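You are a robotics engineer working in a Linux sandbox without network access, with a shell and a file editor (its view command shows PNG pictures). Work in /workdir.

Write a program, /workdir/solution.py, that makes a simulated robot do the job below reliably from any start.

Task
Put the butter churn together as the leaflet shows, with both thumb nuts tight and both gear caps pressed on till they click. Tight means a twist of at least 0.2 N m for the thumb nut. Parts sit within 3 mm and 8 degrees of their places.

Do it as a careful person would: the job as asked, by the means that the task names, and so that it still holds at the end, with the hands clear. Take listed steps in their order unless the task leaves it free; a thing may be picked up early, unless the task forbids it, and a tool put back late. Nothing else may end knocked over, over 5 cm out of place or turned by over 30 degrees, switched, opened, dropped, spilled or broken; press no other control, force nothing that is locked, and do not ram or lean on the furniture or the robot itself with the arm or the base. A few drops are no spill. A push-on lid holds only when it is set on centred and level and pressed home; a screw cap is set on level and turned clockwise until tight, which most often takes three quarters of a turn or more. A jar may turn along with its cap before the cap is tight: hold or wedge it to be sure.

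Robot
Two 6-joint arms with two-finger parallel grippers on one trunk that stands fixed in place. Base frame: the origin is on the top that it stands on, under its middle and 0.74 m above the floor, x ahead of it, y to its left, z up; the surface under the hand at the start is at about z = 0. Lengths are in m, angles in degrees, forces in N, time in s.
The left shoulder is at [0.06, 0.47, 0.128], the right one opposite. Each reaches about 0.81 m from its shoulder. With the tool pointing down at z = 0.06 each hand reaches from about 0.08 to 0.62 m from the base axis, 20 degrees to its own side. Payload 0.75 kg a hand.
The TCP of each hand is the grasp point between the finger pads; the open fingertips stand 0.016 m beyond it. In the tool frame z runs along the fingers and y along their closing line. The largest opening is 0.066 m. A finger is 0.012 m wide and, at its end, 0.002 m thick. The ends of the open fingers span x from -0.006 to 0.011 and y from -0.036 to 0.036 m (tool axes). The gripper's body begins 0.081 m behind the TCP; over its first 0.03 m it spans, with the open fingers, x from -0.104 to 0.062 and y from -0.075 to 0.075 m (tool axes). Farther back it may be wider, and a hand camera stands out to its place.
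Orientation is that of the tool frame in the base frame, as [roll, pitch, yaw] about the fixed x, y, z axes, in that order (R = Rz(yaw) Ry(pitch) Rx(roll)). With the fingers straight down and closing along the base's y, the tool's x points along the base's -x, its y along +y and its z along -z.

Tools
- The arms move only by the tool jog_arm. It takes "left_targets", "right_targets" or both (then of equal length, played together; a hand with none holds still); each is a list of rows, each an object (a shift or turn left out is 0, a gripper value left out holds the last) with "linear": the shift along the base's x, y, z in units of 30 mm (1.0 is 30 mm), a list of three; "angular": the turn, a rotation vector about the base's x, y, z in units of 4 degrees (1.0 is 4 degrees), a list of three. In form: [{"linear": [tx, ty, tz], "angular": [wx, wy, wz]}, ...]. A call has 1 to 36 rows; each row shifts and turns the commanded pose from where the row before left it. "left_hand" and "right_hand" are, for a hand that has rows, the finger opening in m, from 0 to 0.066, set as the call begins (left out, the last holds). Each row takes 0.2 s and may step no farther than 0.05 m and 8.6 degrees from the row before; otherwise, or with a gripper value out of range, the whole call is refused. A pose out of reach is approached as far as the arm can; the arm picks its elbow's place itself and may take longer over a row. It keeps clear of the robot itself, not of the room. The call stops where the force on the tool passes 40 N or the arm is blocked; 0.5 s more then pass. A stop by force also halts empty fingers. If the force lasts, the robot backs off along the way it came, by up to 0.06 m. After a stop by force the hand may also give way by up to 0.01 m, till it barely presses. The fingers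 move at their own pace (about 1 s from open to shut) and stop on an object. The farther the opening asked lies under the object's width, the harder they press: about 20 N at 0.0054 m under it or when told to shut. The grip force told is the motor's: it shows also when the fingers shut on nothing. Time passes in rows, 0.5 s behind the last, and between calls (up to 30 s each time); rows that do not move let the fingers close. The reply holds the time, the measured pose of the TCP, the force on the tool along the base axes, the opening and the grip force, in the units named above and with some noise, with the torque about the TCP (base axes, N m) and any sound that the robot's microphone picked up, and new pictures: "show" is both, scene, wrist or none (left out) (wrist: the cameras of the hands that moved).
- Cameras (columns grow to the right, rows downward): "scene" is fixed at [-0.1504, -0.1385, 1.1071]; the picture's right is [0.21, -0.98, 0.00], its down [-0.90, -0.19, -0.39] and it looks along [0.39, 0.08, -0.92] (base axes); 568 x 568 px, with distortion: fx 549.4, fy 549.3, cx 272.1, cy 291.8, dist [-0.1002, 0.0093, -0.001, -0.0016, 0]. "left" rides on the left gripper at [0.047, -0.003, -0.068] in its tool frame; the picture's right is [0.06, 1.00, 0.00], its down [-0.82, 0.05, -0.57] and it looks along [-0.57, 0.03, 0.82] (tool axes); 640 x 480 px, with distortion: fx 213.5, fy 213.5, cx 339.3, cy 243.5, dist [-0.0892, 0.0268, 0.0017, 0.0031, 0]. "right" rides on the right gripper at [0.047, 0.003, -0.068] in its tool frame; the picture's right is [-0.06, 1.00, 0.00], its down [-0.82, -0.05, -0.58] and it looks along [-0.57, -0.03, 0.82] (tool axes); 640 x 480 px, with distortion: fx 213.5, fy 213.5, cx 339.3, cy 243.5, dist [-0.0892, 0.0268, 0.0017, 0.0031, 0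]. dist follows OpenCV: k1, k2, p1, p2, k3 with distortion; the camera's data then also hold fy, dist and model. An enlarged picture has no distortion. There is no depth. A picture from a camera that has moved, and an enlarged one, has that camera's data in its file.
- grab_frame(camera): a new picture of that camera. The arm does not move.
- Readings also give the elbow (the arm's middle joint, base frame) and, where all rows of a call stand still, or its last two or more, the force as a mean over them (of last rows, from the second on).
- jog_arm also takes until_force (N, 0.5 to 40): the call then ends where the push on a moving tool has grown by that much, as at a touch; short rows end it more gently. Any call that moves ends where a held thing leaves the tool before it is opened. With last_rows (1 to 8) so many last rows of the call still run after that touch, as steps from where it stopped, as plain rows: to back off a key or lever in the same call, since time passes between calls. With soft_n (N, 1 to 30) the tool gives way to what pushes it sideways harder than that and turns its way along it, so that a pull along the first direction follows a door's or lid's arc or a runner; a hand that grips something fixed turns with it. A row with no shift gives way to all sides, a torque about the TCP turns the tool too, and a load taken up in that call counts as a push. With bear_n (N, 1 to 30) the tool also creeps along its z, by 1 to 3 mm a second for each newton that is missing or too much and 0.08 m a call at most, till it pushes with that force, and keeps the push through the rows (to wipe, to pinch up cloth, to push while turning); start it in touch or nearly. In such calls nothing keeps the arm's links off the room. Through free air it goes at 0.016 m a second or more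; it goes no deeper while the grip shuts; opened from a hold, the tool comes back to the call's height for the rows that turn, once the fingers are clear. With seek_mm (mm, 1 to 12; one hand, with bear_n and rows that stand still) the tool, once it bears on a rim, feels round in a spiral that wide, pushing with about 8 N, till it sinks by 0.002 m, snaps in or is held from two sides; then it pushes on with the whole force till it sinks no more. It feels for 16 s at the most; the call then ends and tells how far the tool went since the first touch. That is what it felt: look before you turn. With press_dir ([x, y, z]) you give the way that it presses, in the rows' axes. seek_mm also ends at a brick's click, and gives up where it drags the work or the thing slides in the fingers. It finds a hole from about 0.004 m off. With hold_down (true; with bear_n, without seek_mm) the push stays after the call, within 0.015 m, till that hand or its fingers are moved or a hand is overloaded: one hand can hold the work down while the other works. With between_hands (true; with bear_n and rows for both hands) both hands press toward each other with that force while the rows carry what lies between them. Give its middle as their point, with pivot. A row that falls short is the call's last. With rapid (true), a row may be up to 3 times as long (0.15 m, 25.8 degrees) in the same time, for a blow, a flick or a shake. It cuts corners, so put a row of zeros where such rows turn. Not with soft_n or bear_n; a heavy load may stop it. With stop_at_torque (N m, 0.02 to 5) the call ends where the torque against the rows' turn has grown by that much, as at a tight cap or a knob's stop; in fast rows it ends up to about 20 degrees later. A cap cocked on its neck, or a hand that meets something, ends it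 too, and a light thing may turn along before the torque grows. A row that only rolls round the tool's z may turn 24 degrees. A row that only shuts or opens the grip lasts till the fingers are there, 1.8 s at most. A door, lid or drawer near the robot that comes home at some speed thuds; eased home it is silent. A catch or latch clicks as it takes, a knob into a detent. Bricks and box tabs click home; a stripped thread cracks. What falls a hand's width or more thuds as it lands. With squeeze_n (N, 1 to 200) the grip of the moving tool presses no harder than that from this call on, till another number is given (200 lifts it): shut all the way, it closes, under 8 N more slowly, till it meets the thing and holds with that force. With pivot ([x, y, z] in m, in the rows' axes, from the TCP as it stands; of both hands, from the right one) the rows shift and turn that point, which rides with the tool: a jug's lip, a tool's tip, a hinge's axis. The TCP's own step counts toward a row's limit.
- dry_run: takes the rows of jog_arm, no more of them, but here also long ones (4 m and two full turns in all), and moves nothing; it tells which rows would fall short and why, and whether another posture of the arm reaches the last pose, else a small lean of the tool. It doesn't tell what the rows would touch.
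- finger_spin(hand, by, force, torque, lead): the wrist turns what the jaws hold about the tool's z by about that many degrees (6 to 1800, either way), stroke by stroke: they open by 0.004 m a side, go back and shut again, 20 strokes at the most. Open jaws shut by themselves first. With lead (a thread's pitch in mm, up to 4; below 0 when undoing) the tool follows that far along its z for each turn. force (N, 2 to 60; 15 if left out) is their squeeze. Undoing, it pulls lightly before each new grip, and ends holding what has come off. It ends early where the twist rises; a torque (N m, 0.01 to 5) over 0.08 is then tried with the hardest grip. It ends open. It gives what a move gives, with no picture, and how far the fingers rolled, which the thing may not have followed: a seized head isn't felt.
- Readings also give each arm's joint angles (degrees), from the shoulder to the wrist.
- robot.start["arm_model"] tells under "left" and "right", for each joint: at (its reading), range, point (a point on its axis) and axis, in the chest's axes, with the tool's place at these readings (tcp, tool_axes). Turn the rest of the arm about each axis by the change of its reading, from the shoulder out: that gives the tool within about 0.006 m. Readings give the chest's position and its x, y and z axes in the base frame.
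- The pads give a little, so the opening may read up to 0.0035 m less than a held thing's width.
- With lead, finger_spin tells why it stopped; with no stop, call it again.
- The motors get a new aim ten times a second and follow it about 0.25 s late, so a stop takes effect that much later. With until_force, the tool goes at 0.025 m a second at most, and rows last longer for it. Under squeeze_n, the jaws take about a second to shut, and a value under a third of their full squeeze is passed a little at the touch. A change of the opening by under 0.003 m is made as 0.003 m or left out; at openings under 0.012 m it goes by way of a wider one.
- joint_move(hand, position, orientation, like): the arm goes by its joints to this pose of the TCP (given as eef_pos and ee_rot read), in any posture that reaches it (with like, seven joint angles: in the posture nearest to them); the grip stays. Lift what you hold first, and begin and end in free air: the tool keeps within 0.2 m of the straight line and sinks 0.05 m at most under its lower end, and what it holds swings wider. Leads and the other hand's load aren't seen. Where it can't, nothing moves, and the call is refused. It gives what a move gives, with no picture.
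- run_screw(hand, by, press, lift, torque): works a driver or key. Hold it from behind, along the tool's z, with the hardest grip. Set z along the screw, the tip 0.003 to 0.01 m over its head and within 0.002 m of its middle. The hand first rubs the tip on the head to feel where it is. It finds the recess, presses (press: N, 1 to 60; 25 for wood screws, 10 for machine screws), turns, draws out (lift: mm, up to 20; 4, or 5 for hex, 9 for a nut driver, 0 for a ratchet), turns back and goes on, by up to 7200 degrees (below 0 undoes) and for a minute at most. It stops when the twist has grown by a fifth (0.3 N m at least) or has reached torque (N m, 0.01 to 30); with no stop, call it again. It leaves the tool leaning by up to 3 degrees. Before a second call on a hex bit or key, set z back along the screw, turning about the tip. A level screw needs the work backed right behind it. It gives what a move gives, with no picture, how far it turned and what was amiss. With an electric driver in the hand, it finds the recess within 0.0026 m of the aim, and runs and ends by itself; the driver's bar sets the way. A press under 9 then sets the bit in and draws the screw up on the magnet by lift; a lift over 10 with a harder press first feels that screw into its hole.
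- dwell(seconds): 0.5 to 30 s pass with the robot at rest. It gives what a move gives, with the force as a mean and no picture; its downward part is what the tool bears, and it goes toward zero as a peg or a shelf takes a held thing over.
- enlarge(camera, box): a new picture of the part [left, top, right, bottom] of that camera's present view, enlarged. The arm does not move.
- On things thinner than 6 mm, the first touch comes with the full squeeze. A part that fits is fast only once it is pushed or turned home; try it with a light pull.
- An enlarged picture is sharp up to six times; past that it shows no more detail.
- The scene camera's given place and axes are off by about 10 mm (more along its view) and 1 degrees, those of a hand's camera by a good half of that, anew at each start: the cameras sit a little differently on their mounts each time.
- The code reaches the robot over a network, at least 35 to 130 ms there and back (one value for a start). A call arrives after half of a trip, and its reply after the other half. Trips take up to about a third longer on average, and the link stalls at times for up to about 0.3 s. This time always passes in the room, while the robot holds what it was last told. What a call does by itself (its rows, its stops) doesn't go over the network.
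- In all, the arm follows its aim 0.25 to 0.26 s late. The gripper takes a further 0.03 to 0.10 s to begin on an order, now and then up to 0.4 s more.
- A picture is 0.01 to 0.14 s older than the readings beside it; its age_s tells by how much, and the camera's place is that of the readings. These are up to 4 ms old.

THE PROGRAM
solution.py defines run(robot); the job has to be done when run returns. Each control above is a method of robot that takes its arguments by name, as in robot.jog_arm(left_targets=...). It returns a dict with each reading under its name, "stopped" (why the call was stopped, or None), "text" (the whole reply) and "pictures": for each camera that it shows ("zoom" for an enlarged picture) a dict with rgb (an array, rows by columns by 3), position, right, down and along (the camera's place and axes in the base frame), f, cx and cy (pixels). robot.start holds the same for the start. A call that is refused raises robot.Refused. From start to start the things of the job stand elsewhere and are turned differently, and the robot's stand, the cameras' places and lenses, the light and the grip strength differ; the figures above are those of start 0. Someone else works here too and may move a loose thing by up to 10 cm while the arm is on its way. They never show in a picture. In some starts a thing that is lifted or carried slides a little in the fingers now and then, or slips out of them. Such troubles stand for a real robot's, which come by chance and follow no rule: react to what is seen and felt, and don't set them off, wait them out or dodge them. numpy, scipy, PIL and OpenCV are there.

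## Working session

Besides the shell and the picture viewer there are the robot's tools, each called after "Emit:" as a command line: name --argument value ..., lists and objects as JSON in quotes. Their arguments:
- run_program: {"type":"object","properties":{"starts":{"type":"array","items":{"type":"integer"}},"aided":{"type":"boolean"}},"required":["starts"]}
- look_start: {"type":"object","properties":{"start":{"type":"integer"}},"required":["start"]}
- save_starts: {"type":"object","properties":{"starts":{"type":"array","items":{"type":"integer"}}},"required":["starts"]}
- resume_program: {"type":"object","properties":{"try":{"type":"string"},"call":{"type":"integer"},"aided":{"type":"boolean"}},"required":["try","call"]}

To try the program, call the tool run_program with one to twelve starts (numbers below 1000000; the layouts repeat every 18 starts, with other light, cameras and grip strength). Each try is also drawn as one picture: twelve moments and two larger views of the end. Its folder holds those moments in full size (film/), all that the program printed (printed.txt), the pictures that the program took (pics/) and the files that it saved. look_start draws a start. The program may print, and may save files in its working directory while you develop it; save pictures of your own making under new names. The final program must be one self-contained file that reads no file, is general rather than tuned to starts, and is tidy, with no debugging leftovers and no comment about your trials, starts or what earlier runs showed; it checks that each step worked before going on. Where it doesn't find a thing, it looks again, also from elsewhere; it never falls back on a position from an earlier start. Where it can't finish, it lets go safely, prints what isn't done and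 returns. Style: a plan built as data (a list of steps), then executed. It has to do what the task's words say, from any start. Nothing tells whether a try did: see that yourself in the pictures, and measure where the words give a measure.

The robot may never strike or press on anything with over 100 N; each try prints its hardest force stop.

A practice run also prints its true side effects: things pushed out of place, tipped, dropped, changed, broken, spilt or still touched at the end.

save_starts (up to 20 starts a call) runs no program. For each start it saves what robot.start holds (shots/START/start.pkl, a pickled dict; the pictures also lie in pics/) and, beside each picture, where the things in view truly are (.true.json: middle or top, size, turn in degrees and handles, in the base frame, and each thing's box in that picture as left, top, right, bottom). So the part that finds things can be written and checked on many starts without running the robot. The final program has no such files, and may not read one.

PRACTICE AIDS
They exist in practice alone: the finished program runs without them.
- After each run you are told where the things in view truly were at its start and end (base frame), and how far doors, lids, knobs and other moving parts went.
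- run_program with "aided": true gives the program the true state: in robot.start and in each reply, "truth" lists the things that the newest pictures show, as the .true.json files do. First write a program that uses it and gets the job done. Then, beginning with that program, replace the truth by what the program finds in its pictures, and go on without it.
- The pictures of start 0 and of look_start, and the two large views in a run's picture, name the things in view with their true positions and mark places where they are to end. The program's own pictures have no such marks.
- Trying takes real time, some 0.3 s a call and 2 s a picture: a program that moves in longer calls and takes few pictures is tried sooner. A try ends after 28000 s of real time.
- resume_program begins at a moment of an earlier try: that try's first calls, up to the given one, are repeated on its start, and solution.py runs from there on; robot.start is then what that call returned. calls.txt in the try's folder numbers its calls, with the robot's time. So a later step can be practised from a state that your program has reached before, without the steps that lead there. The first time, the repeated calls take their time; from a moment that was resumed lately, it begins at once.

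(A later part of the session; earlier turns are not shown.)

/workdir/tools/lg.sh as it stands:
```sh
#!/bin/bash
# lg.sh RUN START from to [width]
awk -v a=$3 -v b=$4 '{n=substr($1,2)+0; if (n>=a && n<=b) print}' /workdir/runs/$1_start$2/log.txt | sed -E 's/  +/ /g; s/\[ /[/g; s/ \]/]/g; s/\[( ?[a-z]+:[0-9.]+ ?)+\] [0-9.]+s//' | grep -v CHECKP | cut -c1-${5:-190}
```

Emit:
run_program --starts '[1,2,3,4,7,14,15,16]' --aided true

```text
start 1: the program ran to its end; ended at 2104 s after 1697 calls; force stops 0; side effects: none; picture: runs/026_start1/film.png
truly, at the start (base frame, m): churn stand middle [0.325, -0.051, 0.072], turned -86.0 degrees; dasher shaft middle [0.413, 0.32, 0.081], turned -90.0 degrees; churn paddle middle [0.278, 0.298, 0.023], turned -90.0 degrees; churn paddle middle [0.205, 0.177, 0.02], turned 67.0 degrees; paddle spacer middle [0.328, 0.094, 0.012], turned 2.0 degrees; churn lid middle [0.419, -0.336, 0.031], turned -89.0 degrees; shaft bushing middle [0.387, 0.246, 0.02], turned 159.0 degrees; small gear middle [0.451, -0.054, 0.006], turned 40.0 degrees; crank wheel middle [0.219, -0.491, 0.031], turned -148.0 degrees; gear cap middle [0.477, 0.396, 0.007], turned 162.0 degrees; thumb nut middle [0.34, -0.215, 0.019], turned 81.0 degrees; gear cap middle [0.452, 0.269, 0.019], turned 93.0 degrees; thumb nut middle [0.36, -0.484, 0.007], turned 39.0 degrees; dasher board middle [0.338, 0.235, 0.018], turned -90.0 degrees; churn leaflet middle [0.621, -0.059, 0.133], turned -92.0 degrees; lid board middle [0.355, -0.338, 0.006], turned -89.0 degrees
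truly, at the end (base frame, m): churn stand middle [0.327, -0.048, 0.072], turned -88.0 degrees; dasher shaft middle [0.327, -0.048, 0.091], turned 178.0 degrees; churn paddle middle [0.327, -0.049, 0.061], turned -92.0 degrees; churn paddle middle [0.327, -0.048, 0.097], turned 180.0 degrees; paddle spacer middle [0.327, -0.048, 0.079], turned 129.0 degrees; churn lid middle [0.328, -0.049, 0.137], turned -88.0 degrees; shaft bushing middle [0.327, -0.049, 0.126], turned 121.0 degrees; small gear middle [0.327, -0.048, 0.14], turned -89.0 degrees; crank wheel middle [0.383, -0.047, 0.158], turned -88.0 degrees; gear cap middle [0.383, -0.047, 0.155], turned -20.0 degrees; thumb nut middle [0.324, 0.03, 0.133], turned 66.0 degrees; gear cap middle [0.327, -0.048, 0.155], turned 47.0 degrees; thumb nut middle [0.329, -0.126, 0.133], turned 170.0 degrees; blue t-shirt middle [0.338, -0.666, 0.028], its own corners (two of the hem, then the upper outer ends) [[0.275, -0.648, 0.002], [0.304, -0.735, 0.002], [0.334, -0.762, 0.001], [0.294, -0.584, 0.001]], the middle of its top edge [0.438, -0.687, 0.002], 20% lying open; napkin middle [0.383, 0.61, 0.022], its own corners [[0.381, 0.504, 0.001], [0.323, 0.572, 0.001], [0.449, 0.689, 0.001], [0.407, 0.615, 0.043]], 23% lying open; sachet middle [0.138, -0.67, 0.011], turned -90.0 degrees
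167s setback (slide a paddle onto the shaft): the paddle sits askew in the fingers
314s setback (slide the spacer onto the shaft): the spacer sits askew in the fingers
1153s setback (slide the bushing into the lid): a part slipped out of the left hand
1234s setback (slide the bushing into the lid): the bushing is not where it was seen
1316s setback (slide the bushing into the lid): the bushing is not where it was seen
1441s setback (slide the bushing into the lid): the bushing cannot be made out in the fingers
end 2104.0 s 1697 calls

start 2: the program ran to its end; ended at 1406 s after 1165 calls; force stops 0; side effects: none; picture: runs/026_start2/film.png
truly, at the start (base frame, m): churn stand middle [0.325, -0.052, 0.072], turned -80.0 degrees; dasher shaft middle [0.388, 0.329, 0.081], turned -86.0 degrees; churn paddle middle [0.255, 0.298, 0.023], turned -86.0 degrees; churn paddle middle [0.223, 0.167, 0.023], turned 169.0 degrees; paddle spacer middle [0.34, 0.283, 0.019], turned -43.0 degrees; churn lid middle [0.423, -0.315, 0.031], turned -90.0 degrees; shaft bushing middle [0.369, 0.193, 0.02], turned 130.0 degrees; small gear middle [0.234, -0.5, 0.006], turned -171.0 degrees; crank wheel middle [0.242, -0.251, 0.035], turned -112.0 degrees; gear cap middle [0.429, 0.148, 0.019], turned 97.0 degrees; thumb nut middle [0.166, -0.151, 0.007], turned 124.0 degrees; gear cap middle [0.472, 0.355, 0.008], turned -92.0 degrees; thumb nut middle [0.207, -0.435, 0.01], turned -135.0 degrees; dasher board middle [0.319, 0.24, 0.018], turned -86.0 degrees; lid board middle [0.358, -0.315, 0.006], turned -90.0 degrees; churn leaflet middle [0.626, -0.017, 0.133], turned -91.0 degrees
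truly, at the end (base frame, m): churn stand middle [0.325, -0.047, 0.072], turned -84.0 degrees; dasher shaft middle [0.325, -0.047, 0.091], turned -83.0 degrees; churn paddle middle [0.325, -0.046, 0.097], turned 98.0 degrees; churn paddle middle [0.325, -0.047, 0.061], turned -83.0 degrees; paddle spacer middle [0.325, -0.046, 0.079], turned -158.0 degrees; churn lid middle [0.326, -0.046, 0.137], turned -85.0 degrees; shaft bushing middle [0.325, -0.046, 0.126], turned 98.0 degrees; small gear middle [0.325, -0.047, 0.14], turned -82.0 degrees; crank wheel middle [0.381, -0.041, 0.158], turned -85.0 degrees; gear cap middle [0.325, -0.047, 0.155], turned 73.0 degrees; thumb nut middle [0.317, 0.031, 0.133], turned 22.0 degrees; gear cap middle [0.381, -0.041, 0.155], turned -16.0 degrees; thumb nut middle [0.333, -0.124, 0.133], turned 102.0 degrees; napkin middle [0.383, 0.61, 0.022], its own corners [[0.381, 0.504, 0.001], [0.323, 0.572, 0.001], [0.449, 0.689, 0.001], [0.407, 0.615, 0.043]], 23% lying open; blue t-shirt middle [0.338, -0.666, 0.028], its own corners (two of the hem, then the upper outer ends) [[0.275, -0.648, 0.002], [0.304, -0.735, 0.002], [0.334, -0.762, 0.001], [0.294, -0.584, 0.001]], the middle of its top edge [0.438, -0.687, 0.002], 20% lying open; sachet middle [0.138, -0.67, 0.011], turned -90.0 degrees
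end 1405.7 s 1165 calls

start 3: the program ran to its end; ended at 1442 s after 1095 calls; force stops 0; side effects: none; picture: runs/026_start3/film.png
truly, at the start (base frame, m): churn stand middle [0.332, -0.002, 0.072], turned -94.0 degrees; dasher shaft middle [0.407, 0.367, 0.081], turned -93.0 degrees; churn paddle middle [0.271, 0.351, 0.023], turned -93.0 degrees; churn paddle middle [0.197, 0.21, 0.022], turned 96.0 degrees; paddle spacer middle [0.321, 0.241, 0.019], turned 100.0 degrees; churn lid middle [0.425, -0.364, 0.031], turned 111.0 degrees; shaft bushing middle [0.364, 0.194, 0.02], turned -93.0 degrees; small gear middle [0.252, -0.287, 0.018], turned 141.0 degrees; crank wheel middle [0.147, -0.244, 0.029], turned -115.0 degrees; gear cap middle [0.459, 0.338, 0.007], turned 91.0 degrees; thumb nut middle [0.256, -0.221, 0.019], turned -105.0 degrees; gear cap middle [0.376, 0.459, 0.008], turned 171.0 degrees; thumb nut middle [0.301, -0.431, 0.01], turned -166.0 degrees; dasher board middle [0.328, 0.285, 0.018], turned -93.0 degrees; churn leaflet middle [0.605, 0.016, 0.133], turned -88.0 degrees; lid board middle [0.333, -0.286, 0.006], turned -84.0 degrees
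truly, at the end (base frame, m): churn stand middle [0.322, -0.006, 0.072], turned -96.0 degrees; dasher shaft middle [0.321, -0.007, 0.091], turned -95.0 degrees; churn paddle middle [0.321, -0.007, 0.097], turned -96.0 degrees; churn paddle middle [0.321, -0.006, 0.061], turned 175.0 degrees; paddle spacer middle [0.321, -0.006, 0.079], turned 77.0 degrees; churn lid middle [0.322, -0.007, 0.137], turned -95.0 degrees; shaft bushing middle [0.321, -0.007, 0.126], turned -70.0 degrees; small gear middle [0.321, -0.007, 0.14], turned 176.0 degrees; crank wheel middle [0.377, -0.013, 0.158], turned -96.0 degrees; gear cap middle [0.321, -0.007, 0.155], turned -155.0 degrees; thumb nut middle [0.329, 0.071, 0.133], turned 81.0 degrees; gear cap middle [0.377, -0.013, 0.155], turned -128.0 degrees; thumb nut middle [0.314, -0.084, 0.133], turned -32.0 degrees; blue t-shirt middle [0.338, -0.616, 0.028], its own corners (two of the hem, then the upper outer ends) [[0.275, -0.598, 0.002], [0.304, -0.685, 0.002], [0.334, -0.712, 0.001], [0.294, -0.534, 0.001]], the middle of its top edge [0.438, -0.637, 0.002], 20% lying open; sachet middle [0.138, -0.62, 0.011], turned -90.0 degrees; napkin middle [0.383, 0.66, 0.022], its own corners [[0.382, 0.554, 0.001], [0.323, 0.622, 0.001], [0.45, 0.739, 0.001], [0.407, 0.665, 0.043]], 23% lying open
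end 1442.0 s 1095 calls

start 4: the program ran to its end; ended at 1628 s after 1325 calls; force stops 0; side effects: none; picture: runs/026_start4/film.png
truly, at the start (base frame, m): churn stand middle [0.318, -0.14, 0.072], turned -90.0 degrees; dasher shaft middle [0.401, 0.234, 0.081], turned -85.0 degrees; churn paddle middle [0.269, 0.199, 0.023], turned -85.0 degrees; churn paddle middle [0.17, 0.056, 0.011], turned 62.0 degrees; paddle spacer middle [0.2, -0.037, 0.007], turned 8.0 degrees; churn lid middle [0.423, -0.415, 0.031], turned -90.0 degrees; shaft bushing middle [0.348, 0.245, 0.02], turned 37.0 degrees; small gear middle [0.385, -0.574, 0.006], turned 126.0 degrees; crank wheel middle [0.275, -0.306, 0.035], turned -96.0 degrees; gear cap middle [0.403, 0.187, 0.019], turned -126.0 degrees; thumb nut middle [0.209, -0.487, 0.012], turned 111.0 degrees; gear cap middle [0.448, -0.059, 0.007], turned -178.0 degrees; thumb nut middle [0.318, -0.407, 0.019], turned -49.0 degrees; dasher board middle [0.335, 0.142, 0.018], turned -85.0 degrees; churn leaflet middle [0.626, -0.165, 0.133], turned -90.0 degrees; lid board middle [0.358, -0.415, 0.006], turned -90.0 degrees
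truly, at the end (base frame, m): churn stand middle [0.314, -0.14, 0.072], turned -90.0 degrees; dasher shaft middle [0.314, -0.14, 0.091], turned -91.0 degrees; churn paddle middle [0.314, -0.14, 0.097], turned 179.0 degrees; churn paddle middle [0.314, -0.141, 0.061], turned -1.0 degrees; paddle spacer middle [0.314, -0.14, 0.079], turned -84.0 degrees; churn lid middle [0.314, -0.141, 0.137], turned -90.0 degrees; shaft bushing middle [0.314, -0.14, 0.126], turned -16.0 degrees; small gear middle [0.314, -0.14, 0.14], turned -94.0 degrees; crank wheel middle [0.369, -0.141, 0.158], turned -90.0 degrees; gear cap middle [0.369, -0.141, 0.155], turned -157.0 degrees; thumb nut middle [0.314, -0.218, 0.133], turned 39.0 degrees; gear cap middle [0.314, -0.14, 0.155], turned 132.0 degrees; thumb nut middle [0.315, -0.062, 0.133], turned -10.0 degrees; napkin middle [0.383, 0.51, 0.022], its own corners [[0.382, 0.404, 0.001], [0.323, 0.472, 0.001], [0.449, 0.589, 0.001], [0.407, 0.515, 0.043]], 23% lying open; lid board middle [0.358, -0.415, 0.006], turned -90.0 degrees; blue t-shirt middle [0.338, -0.766, 0.028], its own corners (two of the hem, then the upper outer ends) [[0.275, -0.748, 0.002], [0.304, -0.835, 0.002], [0.334, -0.862, 0.001], [0.294, -0.684, 0.001]], the middle of its top edge [0.438, -0.787, 0.002], 20% lying open
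end 1628.0 s 1325 calls

start 7: the program ran to its end; ended at 1617 s after 1270 calls; force stops 0; side effects: none; picture: runs/026_start7/film.png
truly, at the start (base frame, m): churn stand middle [0.313, -0.148, 0.072], turned -91.0 degrees; dasher shaft middle [0.413, 0.22, 0.081], turned -90.0 degrees; churn paddle middle [0.278, 0.198, 0.023], turned -90.0 degrees; churn paddle middle [0.338, 0.041, 0.023], turned 177.0 degrees; paddle spacer middle [0.187, 0.193, 0.007], turned 43.0 degrees; churn lid middle [0.457, -0.492, 0.031], turned -115.0 degrees; shaft bushing middle [0.372, 0.179, 0.02], turned -21.0 degrees; small gear middle [0.195, -0.597, 0.006], turned -81.0 degrees; crank wheel middle [0.281, -0.429, 0.035], turned -17.0 degrees; gear cap middle [0.483, -0.071, 0.007], turned 122.0 degrees; thumb nut middle [0.315, -0.277, 0.013], turned -127.0 degrees; gear cap middle [0.482, -0.035, 0.007], turned 163.0 degrees; thumb nut middle [0.186, -0.318, 0.007], turned 76.0 degrees; dasher board middle [0.338, 0.135, 0.018], turned -90.0 degrees; churn leaflet middle [0.618, -0.135, 0.133], turned -90.0 degrees; lid board middle [0.358, -0.415, 0.006], turned -90.0 degrees
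truly, at the end (base frame, m): churn stand middle [0.311, -0.151, 0.072], turned -91.0 degrees; dasher shaft middle [0.311, -0.15, 0.091], turned -89.0 degrees; churn paddle middle [0.311, -0.15, 0.097], turned -179.0 degrees; churn paddle middle [0.311, -0.15, 0.061], turned -179.0 degrees; paddle spacer middle [0.311, -0.15, 0.079], turned -22.0 degrees; churn lid middle [0.312, -0.15, 0.137], turned -91.0 degrees; shaft bushing middle [0.311, -0.151, 0.126], turned -110.0 degrees; small gear middle [0.311, -0.15, 0.14], turned 1.0 degrees; crank wheel middle [0.367, -0.151, 0.158], turned -92.0 degrees; gear cap middle [0.311, -0.15, 0.155], turned 122.0 degrees; thumb nut middle [0.312, -0.073, 0.133], turned 56.0 degrees; gear cap middle [0.367, -0.151, 0.155], turned -154.0 degrees; thumb nut middle [0.31, -0.229, 0.133], turned 90.0 degrees; napkin middle [0.383, 0.51, 0.022], its own corners [[0.382, 0.404, 0.001], [0.323, 0.472, 0.001], [0.449, 0.589, 0.001], [0.407, 0.515, 0.043]], 23% lying open; lid board middle [0.358, -0.415, 0.006], turned -90.0 degrees; blue t-shirt middle [0.338, -0.766, 0.028], its own corners (two of the hem, then the upper outer ends) [[0.275, -0.748, 0.002], [0.304, -0.835, 0.002], [0.334, -0.862, 0.001], [0.294, -0.684, 0.001]], the middle of its top edge [0.438, -0.787, 0.002], 20% lying open
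378s setback (slide the other paddle onto the shaft): the paddle is not in the fingers
end 1616.5 s 1270 calls

start 14: the program ran to its end; ended at 1415 s after 1079 calls; force stops 0; side effects: none; picture: runs/026_start14/film.png
truly, at the start (base frame, m): churn stand middle [0.318, -0.24, 0.072], turned -90.0 degrees; dasher shaft middle [0.394, 0.112, 0.081], turned -88.0 degrees; churn paddle middle [0.26, 0.086, 0.023], turned -88.0 degrees; churn paddle middle [0.21, -0.048, 0.023], turned 97.0 degrees; paddle spacer middle [0.211, -0.183, 0.007], turned -24.0 degrees; churn lid middle [0.423, -0.515, 0.031], turned -90.0 degrees; shaft bushing middle [0.368, -0.021, 0.02], turned 169.0 degrees; small gear middle [0.426, -0.376, 0.014], turned -51.0 degrees; crank wheel middle [0.156, -0.624, 0.023], turned 61.0 degrees; gear cap middle [0.49, 0.038, 0.007], turned 97.0 degrees; thumb nut middle [0.257, -0.545, 0.019], turned 160.0 degrees; gear cap middle [0.43, -0.139, 0.007], turned 170.0 degrees; thumb nut middle [0.192, -0.349, 0.007], turned -104.0 degrees; napkin middle [0.383, 0.41, 0.022], its own corners [[0.382, 0.304, 0.001], [0.323, 0.372, 0.001], [0.45, 0.489, 0.001], [0.407, 0.415, 0.043]], 23% lying open; lid board middle [0.358, -0.515, 0.006], turned -90.0 degrees; churn leaflet middle [0.603, -0.24, 0.133], turned -90.0 degrees
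truly, at the end (base frame, m): churn stand middle [0.349, -0.236, 0.072], turned -90.0 degrees; dasher shaft middle [0.349, -0.237, 0.091], turned -177.0 degrees; churn paddle middle [0.349, -0.236, 0.097], turned -82.0 degrees; churn paddle middle [0.349, -0.237, 0.061], turned 94.0 degrees; paddle spacer middle [0.349, -0.237, 0.079], turned 52.0 degrees; churn lid middle [0.35, -0.238, 0.137], turned -90.0 degrees; shaft bushing middle [0.349, -0.237, 0.126], turned 153.0 degrees; small gear middle [0.349, -0.236, 0.14], turned 1.0 degrees; crank wheel middle [0.405, -0.238, 0.158], turned -95.0 degrees; gear cap middle [0.405, -0.238, 0.155], turned 157.0 degrees; thumb nut middle [0.349, -0.314, 0.133], turned -136.0 degrees; gear cap middle [0.349, -0.237, 0.155], turned 21.0 degrees; thumb nut middle [0.35, -0.158, 0.133], turned 148.0 degrees; lid board middle [0.358, -0.515, 0.006], turned -90.0 degrees; napkin middle [0.383, 0.41, 0.022], its own corners [[0.382, 0.304, 0.001], [0.323, 0.372, 0.001], [0.45, 0.489, 0.001], [0.407, 0.415, 0.043]], 23% lying open; blue t-shirt middle [0.338, -0.866, 0.028], its own corners (two of the hem, then the upper outer ends) [[0.275, -0.848, 0.002], [0.304, -0.935, 0.002], [0.334, -0.962, 0.001], [0.294, -0.784, 0.001]], the middle of its top edge [0.438, -0.887, 0.002], 20% lying open
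632s setback (tighten the left thumb nut): the thumb nut is not to be seen between the fingers
end 1414.9 s 1079 calls

start 15: the program ran to its end; ended at 2120 s after 1535 calls; force stops 0; side effects: none; picture: runs/026_start15/film.png
truly, at the start (base frame, m): churn stand middle [0.274, -0.056, 0.072], turned -85.0 degrees; dasher shaft middle [0.358, 0.305, 0.081], turned -91.0 degrees; churn paddle middle [0.222, 0.285, 0.023], turned -91.0 degrees; churn paddle middle [0.097, 0.145, 0.011], turned 40.0 degrees; paddle spacer middle [0.312, 0.184, 0.019], turned 34.0 degrees; churn lid middle [0.404, -0.379, 0.031], turned -10.0 degrees; shaft bushing middle [0.262, 0.098, 0.02], turned -84.0 degrees; small gear middle [0.29, -0.239, 0.018], turned -5.0 degrees; crank wheel middle [0.209, -0.498, 0.023], turned -119.0 degrees; gear cap middle [0.389, 0.237, 0.019], turned 62.0 degrees; thumb nut middle [0.261, -0.329, 0.019], turned 75.0 degrees; gear cap middle [0.381, 0.078, 0.008], turned 177.0 degrees; thumb nut middle [0.396, -0.207, 0.019], turned 107.0 degrees; dasher board middle [0.282, 0.221, 0.018], turned -91.0 degrees; lid board middle [0.308, -0.315, 0.006], turned -90.0 degrees; churn leaflet middle [0.575, -0.052, 0.133], turned -91.0 degrees
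truly, at the end (base frame, m): churn stand middle [0.273, -0.055, 0.072], turned -86.0 degrees; dasher shaft middle [0.273, -0.055, 0.091], turned -176.0 degrees; churn paddle middle [0.273, -0.055, 0.061], turned 4.0 degrees; churn paddle middle [0.273, -0.055, 0.097], turned -86.0 degrees; churn lid middle [0.274, -0.055, 0.137], turned -86.0 degrees; shaft bushing middle [0.273, -0.055, 0.126], turned 153.0 degrees; small gear middle [0.273, -0.055, 0.14], turned 4.0 degrees; crank wheel middle [0.329, -0.051, 0.158], turned -88.0 degrees; gear cap middle [0.329, -0.051, 0.155], turned -19.0 degrees; thumb nut middle [0.278, -0.133, 0.133], turned 53.0 degrees; gear cap middle [0.273, -0.055, 0.155], turned 118.0 degrees; thumb nut middle [0.268, 0.023, 0.133], turned -42.0 degrees; blue t-shirt middle [0.288, -0.666, 0.028], its own corners (two of the hem, then the upper outer ends) [[0.225, -0.648, 0.002], [0.254, -0.735, 0.002], [0.284, -0.762, 0.001], [0.244, -0.584, 0.001]], the middle of its top edge [0.388, -0.687, 0.002], 20% lying open; napkin middle [0.333, 0.61, 0.022], its own corners [[0.332, 0.504, 0.001], [0.273, 0.572, 0.001], [0.4, 0.689, 0.001], [0.357, 0.615, 0.043]], 23% lying open; sachet middle [0.088, -0.67, 0.011], turned -90.0 degrees; lid board middle [0.308, -0.315, 0.006], turned -90.0 degrees
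178s setback (slide a paddle onto the shaft): the paddle sits askew in the fingers
394s setback (slide the other paddle onto the shaft): the paddle is not in the fingers
1185s setback (slide the bushing into the lid): a part slipped out of the left hand
1298s setback (slide the bushing into the lid): the bushing is not in the fingers
1513s setback (set the small gear onto the shaft): a part slipped out of the right hand
1986s setback (set the other gear cap onto the axle): the gear cap is not on its seat
end 2119.8 s 1535 calls

start 16: the program ran to its end; ended at 1747 s after 1588 calls; force stops 0; side effects: none; picture: runs/026_start16/film.png
truly, at the start (base frame, m): churn stand middle [0.303, -0.047, 0.072], turned -77.0 degrees; dasher shaft middle [0.402, 0.326, 0.081], turned -91.0 degrees; churn paddle middle [0.267, 0.307, 0.023], turned -91.0 degrees; churn paddle middle [0.187, 0.162, 0.019], turned 38.0 degrees; paddle spacer middle [0.364, 0.347, 0.019], turned -151.0 degrees; churn lid middle [0.451, -0.417, 0.031], turned -156.0 degrees; shaft bushing middle [0.33, 0.196, 0.02], turned -91.0 degrees; small gear middle [0.126, -0.12, 0.006], turned -179.0 degrees; crank wheel middle [0.244, -0.369, 0.035], turned -123.0 degrees; gear cap middle [0.403, 0.283, 0.019], turned 60.0 degrees; thumb nut middle [0.203, -0.468, 0.007], turned -3.0 degrees; gear cap middle [0.484, 0.327, 0.007], turned 66.0 degrees; thumb nut middle [0.41, -0.203, 0.019], turned -107.0 degrees; dasher board middle [0.326, 0.243, 0.018], turned -91.0 degrees; churn leaflet middle [0.621, -0.031, 0.133], turned -90.0 degrees; lid board middle [0.358, -0.315, 0.006], turned -90.0 degrees
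truly, at the end (base frame, m): churn stand middle [0.301, -0.054, 0.072], turned -79.0 degrees; dasher shaft middle [0.301, -0.055, 0.091], turned -168.0 degrees; churn paddle middle [0.301, -0.054, 0.097], turned -81.0 degrees; churn paddle middle [0.301, -0.055, 0.061], turned -168.0 degrees; paddle spacer middle [0.301, -0.055, 0.079], turned -159.0 degrees; churn lid middle [0.301, -0.055, 0.137], turned -79.0 degrees; shaft bushing middle [0.301, -0.055, 0.126], turned -132.0 degrees; small gear middle [0.301, -0.054, 0.14], turned 102.0 degrees; crank wheel middle [0.356, -0.045, 0.158], turned -81.0 degrees; gear cap middle [0.301, -0.055, 0.155], turned -32.0 degrees; thumb nut middle [0.315, -0.131, 0.133], turned -158.0 degrees; gear cap middle [0.355, -0.045, 0.155], turned 65.0 degrees; thumb nut middle [0.287, 0.022, 0.133], turned -169.0 degrees; blue t-shirt middle [0.338, -0.666, 0.028], its own corners (two of the hem, then the upper outer ends) [[0.275, -0.648, 0.002], [0.304, -0.735, 0.002], [0.334, -0.762, 0.001], [0.294, -0.584, 0.001]], the middle of its top edge [0.438, -0.687, 0.002], 20% lying open; napkin middle [0.383, 0.61, 0.022], its own corners [[0.381, 0.504, 0.001], [0.323, 0.572, 0.001], [0.449, 0.689, 0.001], [0.407, 0.615, 0.043]], 23% lying open; sachet middle [0.138, -0.67, 0.011], turned -90.0 degrees
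464s setback (set a thumb nut onto the left post): a part slipped out of the right hand
835s setback (set the other thumb nut onto the right post): a part slipped out of the right hand
1220s setback (slide the bushing into the lid): the bushing is not on its seat
1456s setback (set a gear cap onto the shaft): a part slipped out of the left hand
end 1746.8 s 1588 calls
```

View /workdir/runs/026_start15/film.png

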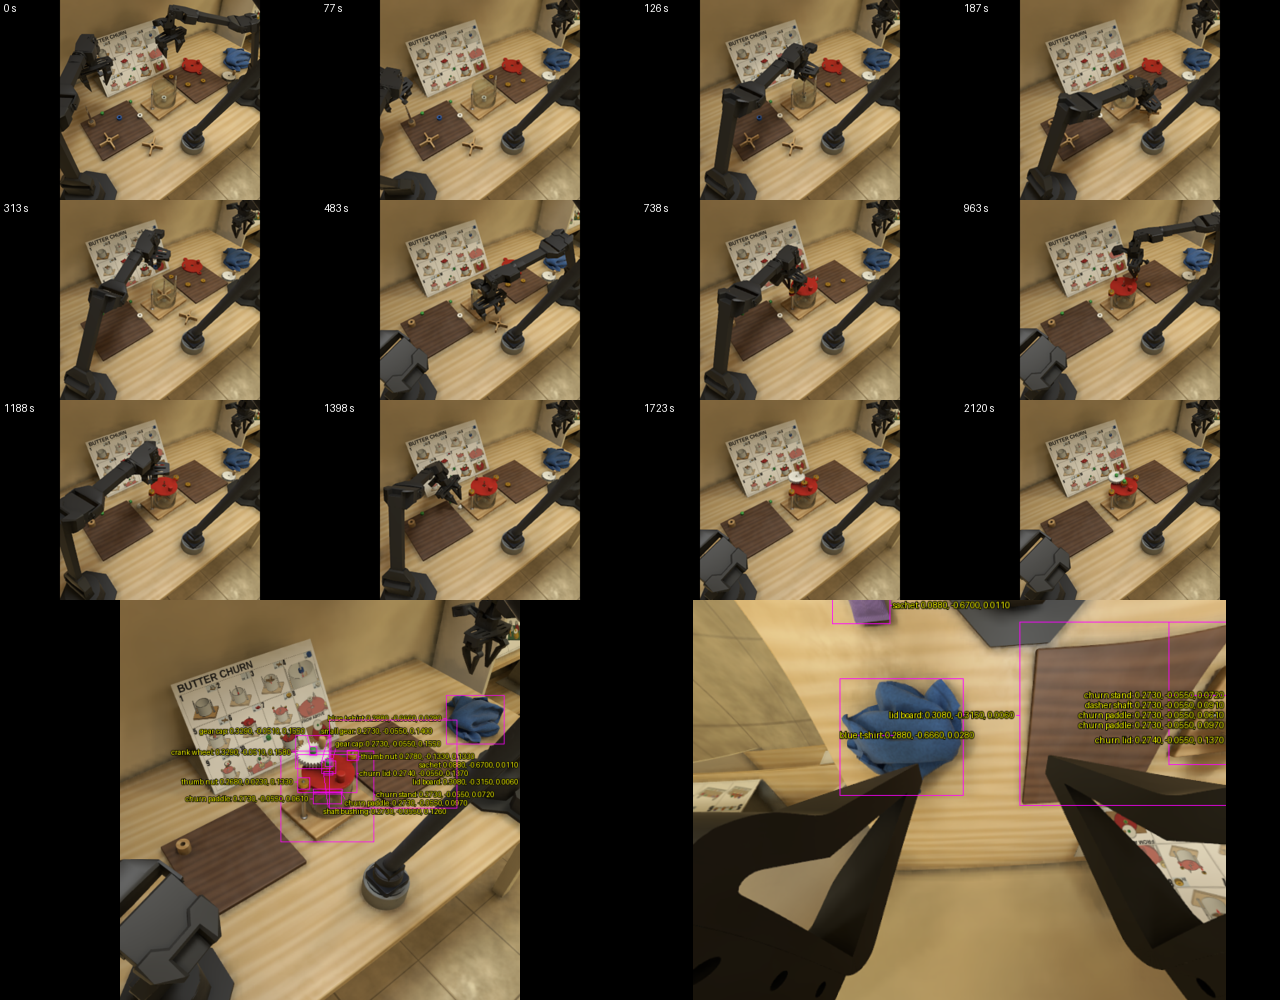

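```bash
cd /workdir; cp -r src /tmp/src_026; grep -h ">>" runs/026_*/log.txt | sed -E 's/^\[[0-9]+ [0-9]+s\]//; s/[0-9.]+/N/g' | sort | uniq -c | sort -rn | head -20 | cut -c1-200; grep -n -E "STEP|setback" runs/026_start14/log.txt | cut -c1-120 | head -12
```

```text
     18    >> jog_arm None left hand out of reach, approached as far as the arm can: row N (row N: the arm is stretched; short by N m and N degrees)
     16    >> jog_arm None heard: snap
      4    >> jog_arm None right hand out of reach, approached as far as the arm can: row N (row N: the arm is stretched; short by N m and N degrees)
      3    >> jog_arm stopped in row N (left hand): the held thing left the tool; the commanded pose is now the measured one heard: thud | stopped in row N (left hand): the held thing left the tool; t
      2    >> jog_arm stopped in row N (right hand): the held thing left the tool; the commanded pose is now the measured one stopped in row N (right hand): the held thing left the tool; the commanded
      1    >> jog_arm stopped in row N (right hand): the held thing left the tool; the commanded pose is now the measured one heard: thud | stopped in row N (right hand): the held thing left the tool;
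      1    >> jog_arm None right hand out of reach, approached as far as the arm can: row N (row N: the arm would meet the robot's body; short by N m and N degrees)
      1    >> jog_arm None right hand out of reach, approached as far as the arm can: row N (row N: joint N at its end (N is at the shoulder); short by N m and N degrees)
6:[33 38s] STEP 0 stand the shaft in the jar's bearing
25:[98 142s] STEP 1 slide a paddle onto the shaft
46:[180 224s] STEP 2 slide the spacer onto the shaft
65:[248 301s] STEP 3 slide the other paddle onto the shaft
86:[313 371s] STEP 4 set the lid onto the posts
104:[371 434s] STEP 5 set a thumb nut onto the left post
123:[462 510s] STEP 6 tighten the left thumb nut
145:[527 632s] ## setback (tighten the left thumb nut): the thumb nut is not to be seen between the fingers
146:[529 635s] STEP 6 tighten the left thumb nut
169:[576 706s] STEP 7 set the other thumb nut onto the right post
187:[633 776s] STEP 8 tighten the right thumb nut
229:[738 959s] STEP 9 slide the bushing into the lid
```

```bash
cd /workdir && tools/lg.sh 026 14 455 745 230 | grep -v -E "approach|sink"
```

```text
[462 510s] fit churn churn s=0.51 n=539 d= [-0.2 -0.4 1.7 0.1 0. -0.3] at [318.1 -239.2 -0.6] yaw -91 tilt 0.1
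[462 510s] fit fitted thumb nut s=0.70 n=195 d= [-0.3 -0.4 6.2 -0.9 0.4 0.2] at [319.1 -161.8 133.] yaw 29 tilt 1.0
[462 510s] INSPECT thumb nut height 6.2 miss [-0.1 -0.5 6.2] TRUE [318. -162. 139.] foot 132 yaw -76 tilt 0 TRUE [318. -240. 72.] foot 0 yaw -90 tilt 0
[462 510s] ## done: set a thumb nut onto the left post
[462 510s] STEP 6 tighten the left thumb nut
[475 525s] fit pinch_nut thumb nut s=0.81 n=98 d= [1.9 -0.3 0.4 -0. 0.1 2.9] at [320.9 -161.2 133.5] yaw 32 tilt 0.1
[480 529s] settle in 5: off [1. 0.3 0.9] F [0.5 0.4 -1.1] rot [0.3 -0.1 -0.1] open 38.8
[482 539s] stroke 332 asked 0.15 stopped False spin 165 F [-1.5 0.5 0.3] T [0.0, -0.19, 0.05] open 24.8 33.2 TRUE [317. -161. 139.] foot 132 yaw -45 tilt 0
[485 544s] fit pinch_nut thumb nut s=0.73 n=98 d= [0.3 0.6 -0.8 0.1 0.2 12.8] at [320.8 -160.4 132.7] yaw 45 tilt 0.2
[488 547s] settle in 3: off [-0.2 -0.1 0.1] F [-1.6 -1.3 -0.4] rot [0.1 -0. 0.4] open 38.8
[490 556s] stroke 332 asked 0.15 stopped False spin 166 F [-1.2 -2.1 0.2] T [0.02, -0.19, 0.05] open 24.8 32.9 TRUE [317. -161. 137.] foot 130 yaw -10 tilt 0
[493 561s] fit pinch_nut thumb nut s=0.76 n=97 d= [-0. 0.3 -1.1 0.1 0.1 -10.1] at [320.6 -160.2 131.5] yaw 35 tilt 0.1
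[494 562s] settle in 1: off [-0.4 0. 0.6] F [-1.3 -1.7 -0.1] rot [-0.2 -0. 0.3] open 38.8
[496 572s] stroke 332 asked 0.15 stopped False spin 165 F [-2.9 -3.5 0.7] T [0.04, -0.13, 0.05] open 24.8 33.1 TRUE [317. -161. 137.] foot 130 yaw 27 tilt 0
[499 577s] fit pinch_nut thumb nut s=0.78 n=97 d= [0.1 0. -0.6 0.1 0.1 6.5] at [320.7 -160.2 130.9] yaw 41 tilt 0.1
[503 581s] settle in 4: off [-0.4 0.4 0.4] F [0.3 -0.4 0.4] rot [-0. 0. 0.6] open 38.8
[505 590s] stroke 331 asked 0.15 stopped False spin 166 F [1.4 -0.4 -0.1] T [-0.02, -0.13, 0.08] open 24.8 32.9 TRUE [317. -161. 136.] foot 129 yaw 61 tilt 0
[508 595s] fit pinch_nut thumb nut s=0.76 n=98 d= [-0. 0.2 -1. 0.1 0.1 4.6] at [320.5 -160. 130.] yaw 46 tilt 0.1
[512 599s] settle in 4: off [-0.7 -0.2 -0.8] F [-1.2 -1.7 -2.] rot [-0.2 0.1 0.1] open 38.8
[514 608s] stroke 331 asked 0.15 stopped False spin 166 F [-2.4 -1.9 0.2] T [0.07, 0.02, 0.07] open 24.8 32.8 TRUE [317. -161. 135.] foot 128 yaw 98 tilt 0
[517 614s] fit pinch_nut thumb nut s=0.75 n=97 d= [-0.1 0.2 -0.9 0.1 0.1 -7.9] at [320.3 -160. 129.1] yaw 38 tilt 0.1
[522 618s] settle in 5: off [-0.8 0.5 -0.8] F [0.2 -0.8 0.3] rot [-0.2 0.4 0.3] open 38.8
[524 627s] stroke 332 asked 0.15 stopped False spin 166 F [0.2 0.3 0.] T [-0.01, -0.17, 0.06] open 24.8 33.1 TRUE [317. -161. 134.] foot 127 yaw 134 tilt 0
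[527 632s] fit pinch_nut thumb nut s=0.07 n=93 d= [6.7 -10.2 -0.7 0.1 0. -0.6] at [331.8 -163.9 128.4] yaw 38 tilt 0.1
[527 632s] ## setback (tighten the left thumb nut): the thumb nut is not to be seen between the fingers
[529 635s] STEP 6 tighten the left thumb nut
[535 644s] fit churn churn s=0.08 n=729 d= [-15.8 -1.8 -0. 0. 0. 1.2] at [317.7 -221.5 -0.6] yaw -90 tilt 0.0
[535 644s] fit churn churn s=0.42 n=808 d= [-12.8 1.2 -1.3 0. -0. 0.5] at [324.9 -225.8 -1.9] yaw -110 tilt 0.1
[535 644s] fit fitted thumb nut s=0.68 n=184 d= [-0.3 -0.2 2.2 0.2 0.4 -0.3] at [351.8 -152.8 127.7] yaw 18 tilt 0.5
[535 644s] INSPECT thumb nut height 2.2 miss [-0.2 -0.3 2.2] TRUE [350. -154. 133.] foot 126 yaw -12 tilt 0 TRUE [354. -232. 72.] foot 0 yaw -88 tilt 0
[549 665s] fit pinch_nut thumb nut s=0.75 n=98 d= [1.9 -0.5 0.2 -0. 0.1 -0.] at [353.7 -152.7 127.9] yaw 18 tilt 0.1
[554 669s] settle in 5: off [0.5 0.6 0.2] F [2. 2.2 0.3] rot [0.1 -0. 0.2] open 38.8
[556 676s] stroke 331 asked 0.15 stopped True spin 24 F [1.3 0.7 1.9] T [-0.21, 0.03, -0.23] open 24.8 32.5 TRUE [349. -153. 133.] foot 126 yaw 165 tilt 0
[559 680s] fit pinch_nut thumb nut s=0.74 n=97 d= [-1.2 0.4 -0.7 -0. 0.1 11.8] at [352.4 -152.8 127.2] yaw 30 tilt 0.1
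[560 681s] settle in 1: off [0.3 0.3 0.6] F [0.2 -0.3 -0.7] rot [2. -0.2 0.3] open 38.8
[562 687s] stroke 36 asked 0.28 stopped True spin -147 F [0.4 0.7 -0.8] T [-0.03, -0.09, -0.09] open 24.8 32.9 TRUE [349. -153. 133.] foot 126 yaw 158 tilt 0
[565 689s] fit pinch_nut thumb nut s=0.73 n=97 d= [-0.1 0.1 0.1 0. 0.1 -7.2] at [352.3 -152.7 127.3] yaw 23 tilt 0.1
[566 691s] settle in 1: off [0.5 0.6 0.7] F [0.6 -0.2 -0.2] rot [1.9 -0.2 0.5] open 38.8
[568 697s] stroke 36 asked 0.28 stopped True spin -146 F [-0.1 -0.2 1.4] T [-0.09, -0.06, -0.08] open 24.8 33.0 TRUE [349. -153. 133.] foot 126 yaw 157 tilt 0
[569 700s] stroke 24 asked None stopped False spin -123 F [2.6 1.7 0.4] T [-0.1, 0.04, 0.12] open 25.2 33.6 TRUE [349. -153. 133.] foot 126 yaw 151 tilt 0
[576 706s] fit churn churn s=0.35 n=850 d= [1. -0.2 -0.3 -0.1 0. 0.3] at [324.9 -226.6 -2.1] yaw -110 tilt 0.1
[576 706s] fit churn churn s=0.53 n=833 d= [-14.4 25.6 -0.2 -0. -0. 42.3] at [354.2 -231.4 -2.] yaw -88 tilt 0.0
[576 706s] fit fitted thumb nut s=0.69 n=189 d= [-0.4 -0.1 1.7 0.3 0.5 0.4] at [351.5 -153.7 127.1] yaw 46 tilt 0.5
[576 706s] INSPECT thumb nut height 1.7 miss [-0.2 -0.3 1.7] TRUE [349. -153. 133.] foot 126 yaw 151 tilt 0 TRUE [353. -231. 72.] foot 0 yaw -87 tilt 0
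[576 706s] ## done: tighten the left thumb nut
[576 706s] STEP 7 set the other thumb nut onto the right post
[582 706s] WAY thumb nut [260. -544. 19.] right cost 8.1 jaws 42 pick az -20 slant 1 slack 24 | end az 77 slant 0 slack 30 at [357. -309. 125.] 0.8s
[587 726s] loose thumb nut s=0.83 n=194 d= [0.6 0.8 0.4 0.4 -0.3 -0.5] mid [260.3 -543.4 19.4] yaw 10 tilt 1 TRUE [257. -545. 19.] foot 12 yaw 160 tilt 0 
[590 726s] WAY thumb nut [260. -543. 19.] right cost 7.9 jaws 42 pick az -20 slant 1 slack 24 | end az 77 slant 0 slack 30 at [357. -309. 125.] 0.8s
[601 741s] load thumb nut s=0.75 n=97 d= [1.8 0.4 0.4 0.1 -0.5 -0.1] mid [259.8 -543.4 19.6] yaw -5 tilt 1 open 24.8 grip 32.6 TRUE [257. -545. 19.] foot 12 yaw 160 tilt 0 
[604 747s] load thumb nut s=0.72 n=97 d= [0. 0. -0.1 0.1 0.1 -0.] mid [361.4 -315.2 178.3] yaw 92 tilt 1 open 24.8 grip 32.9 TRUE [360. -316. 177.] foot 170 yaw -103 tilt 1 
[608 752s] fit churn churn s=0.44 n=538 d= [-0.7 2.1 -0.5 0.1 0.1 -0.1] at [356.3 -230.6 -2.5] yaw -88 tilt 0.1
[610 755s] load thumb nut s=0.74 n=97 d= [-0.1 0. 0. 0. 0. -0.] mid [357.6 -306.7 177.8] yaw 92 tilt 0 open 24.8 grip 33.2 TRUE [356. -307. 177.] foot 170 yaw -103 tilt 0 
[633 776s] fit churn churn s=0.42 n=779 d= [0.2 -1.6 0.9 0. 0.1 1.2] at [354.7 -230.9 -1.6] yaw -87 tilt 0.1
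[633 776s] fit fitted thumb nut s=0.69 n=194 d= [-0. 0.7 7.3 0.3 -0.1 -1.1] at [358.1 -309. 133.] yaw 92 tilt 0.3
[633 776s] INSPECT thumb nut height 7.3 miss [-0.7 -0.1 7.3] TRUE [356. -309. 139.] foot 132 yaw -103 tilt 0 TRUE [353. -232. 72.] foot 0 yaw -87 tilt 0
[633 776s] ## done: set the other thumb nut onto the right post
[633 776s] STEP 8 tighten the right thumb nut
[644 789s] fit pinch_nut thumb nut s=0.77 n=98 d= [-0.1 -1.8 -0.2 0.1 0.1 -0.] at [359.9 -309. 132.9] yaw 92 tilt 0.1
[648 793s] settle in 4: off [-0.3 0.2 -0.7] F [-0.9 0.3 -0.7] rot [0.1 0.1 0.2] open 38.8
[650 802s] stroke 332 asked 0.15 stopped False spin 166 F [0.9 0.3 -0.6] T [-0.04, -0.13, 0.02] open 24.8 33.3 TRUE [358. -310. 138.] foot 131 yaw -70 tilt 0
[653 807s] fit pinch_nut thumb nut s=0.75 n=97 d= [-0.3 -1.5 -0.6 0.1 0.1 -11.5] at [361.5 -309.3 132.2] yaw 80 tilt 0.2
[654 808s] settle in 1: off [-0.2 0.8 -0.6] F [-1. -0.3 -0.3] rot [0.1 -0.5 0.3] open 38.8
[656 818s] stroke 331 asked 0.15 stopped False spin 165 F [0.6 -0.2 -1.3] T [-0.06, -0.14, 0.02] open 24.8 33.0 TRUE [357. -311. 137.] foot 130 yaw -34 tilt 0
[659 823s] fit pinch_nut thumb nut s=0.76 n=97 d= [-0.9 0.6 -0.6 0.1 0. 5.9] at [360.8 -310.1 131.6] yaw 86 tilt 0.1
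[663 827s] settle in 4: off [0.9 -2.1 0.5] F [-2. -0.3 0.1] rot [-0.3 -0.3 0.1] open 38.8
[665 836s] stroke 331 asked 0.15 stopped False spin 165 F [0.9 1.8 0.7] T [-0.02, -0.19, 0.09] open 24.8 32.9 TRUE [357. -312. 136.] foot 129 yaw 2 tilt 0
[668 841s] fit pinch_nut thumb nut s=0.77 n=98 d= [-1.3 0.2 -1.1 0.1 0.1 5.5] at [360.4 -311.3 130.5] yaw 92 tilt 0.2
[672 845s] settle in 4: off [0.6 0.5 0.7] F [1.7 0.6 -0.1] rot [0.2 -0.1 0.3] open 38.8
[674 854s] stroke 331 asked 0.15 stopped False spin 166 F [1.4 1.3 -0.1] T [-0.04, -0.24, 0.04] open 24.8 32.6 TRUE [356. -312. 135.] foot 128 yaw 37 tilt 0
[677 859s] fit pinch_nut thumb nut s=0.75 n=97 d= [-0.2 1.1 -0.8 0.1 0.1 -9.7] at [359.4 -311.6 129.7] yaw 82 tilt 0.1
[678 860s] settle in 1: off [0.6 -0.3 0.6] F [-0.6 0.4 -0.4] rot [-0.2 0.1 0.5] open 38.8
[680 869s] stroke 332 asked 0.15 stopped False spin 165 F [0.6 1.1 0.1] T [-0.05, -0.09, 0.06] open 24.8 33.2 TRUE [356. -312. 134.] foot 127 yaw 74 tilt 0
[683 874s] fit pinch_nut thumb nut s=0.77 n=98 d= [-0.4 -0.8 -1. 0.1 0.1 -8.] at [360.1 -312.1 128.7] yaw 74 tilt 0.1
[684 875s] settle in 1: off [0.3 0.4 0.9] F [0.3 1.5 0.4] rot [-0.1 -0. 0.3] open 38.8
[686 885s] stroke 331 asked 0.15 stopped False spin 165 F [0.5 0.7 -0.2] T [0.03, -0.15, 0.05] open 24.8 32.7 TRUE [356. -313. 134.] foot 127 yaw 110 tilt 0
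[689 890s] fit pinch_nut thumb nut s=0.75 n=97 d= [-0.6 0.6 -0.9 0. 0.1 -9.4] at [359.3 -312.6 127.8] yaw 65 tilt 0.1
[695 895s] settle in 6: off [-0.3 -0.2 0.3] F [0.6 0.6 -0.6] rot [0.1 -0.3 -0.4] open 38.8
[697 903s] stroke 331 asked 0.15 stopped True spin 63 F [1.2 0.5 -0.6] T [-0.14, 0.13, -0.19] open 24.8 32.7 TRUE [356. -313. 133.] foot 126 yaw -110 tilt 0
[700 907s] fit pinch_nut thumb nut s=0.72 n=98 d= [-0.1 0.4 -0.6 -0. 0.1 -9.1] at [359. -312.5 127.2] yaw 55 tilt 0.1
[705 912s] settle in 5: off [-0. 0.3 0.3] F [-1.4 -0.4 -0.9] rot [0. 0.1 -0.2] open 38.8
[707 920s] stroke 36 asked 0.28 stopped True spin -133 F [0.8 1.6 -1.3] T [-0.05, 0.01, -0.08] open 24.8 33.1 TRUE [356. -313. 133.] foot 126 yaw -126 tilt 0
[710 923s] fit pinch_nut thumb nut s=0.74 n=98 d= [-0.1 -0.4 0.1 -0. 0.1 -1.] at [359.2 -312.8 127.2] yaw 54 tilt 0.1
[713 926s] settle in 3: off [-0. 0.7 -0.] F [0.3 0.4 0.1] rot [-0. -0. 0.5] open 38.8
[715 934s] stroke 36 asked 0.28 stopped False spin -131 F [2.1 -3.1 1.5] T [-0.05, 0.06, 0.26] open 23.8 32.8 TRUE [351. -314. 133.] foot 126 yaw -130 tilt 0
[718 936s] fit pinch_nut thumb nut s=0.73 n=97 d= [-3.7 3.8 0. -0. 0.1 -4.5] at [354. -313.5 127.3] yaw 50 tilt 0.1
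[722 939s] settle in 4: off [0. -0.3 -0.2] F [1.2 0.9 -0.7] rot [-0. 0. -0.1] open 38.8
[724 942s] stroke 330 asked 0.15 stopped True spin -162 F [1. 0.3 0.1] T [-0.02, -0.04, -0.17] open 24.8 33.5 TRUE [350. -314. 133.] foot 126 yaw -134 tilt 0
[727 944s] fit pinch_nut thumb nut s=0.75 n=97 d= [-0. 0. -0.1 -0. 0.1 10.8] at [354. -313.5 127.1] yaw 61 tilt 0.1
[728 945s] settle in 1: off [0.3 0.6 -0.1] F [-1. 0. -1.1] rot [0. -0.2 0.] open 38.8
[730 948s] stroke 36 asked 0.27 stopped True spin -161 F [0.6 0.4 0.2] T [0.01, -0.02, -0.11] open 24.8 32.8 TRUE [350. -314. 133.] foot 126 yaw -134 tilt 0
[731 952s] stroke 24 asked None stopped False spin -138 F [1.4 -1.9 -0.3] T [-0.01, -0.14, 0.08] open 24.5 32.8 TRUE [349. -315. 133.] foot 126 yaw -136 tilt 0
[738 959s] fit churn churn s=0.38 n=896 d= [1.2 0.1 -0.5 -0.1 0. -2.6] at [350.7 -236.6 -2.1] yaw -90 tilt 0.1
[738 959s] fit fitted thumb nut s=0.74 n=188 d= [-0.4 0.2 1.6 -0.3 0.6 1.2] at [351.3 -314.8 126.9] yaw 59 tilt 0.7
[738 959s] INSPECT thumb nut height 1.6 miss [-0.4 -0.2 1.6] TRUE [348. -315. 133.] foot 126 yaw -136 tilt 0 TRUE [349. -237. 72.] foot 0 yaw -90 tilt 0
[738 959s] ## done: tighten the right thumb nut
[738 959s] STEP 9 slide the bushing into the lid
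[738 959s] WAY bushing [370. -20. 21.] right cost 7.4 jaws 41 pick az 60 slant 4 slack 15 | end az 30 slant 0 slack 34 at [351. -237. 117.] 0.9s
[743 972s] loose bushing s=0.75 n=229 d= [-1.5 0.1 0.5 -1.8 3. 3.7] mid [369.1 -19.6 20.7] yaw 4 tilt 1 TRUE [368. -21. 20.] foot 12 yaw 169 tilt 0 
[743 972s] WAY bushing [369. -20. 21.] right cost 7.5 jaws 41 pick az 45 slant 11 slack 20 | end az 30 slant 10 slack 33 at [351. -237. 117.] 0.8s
```

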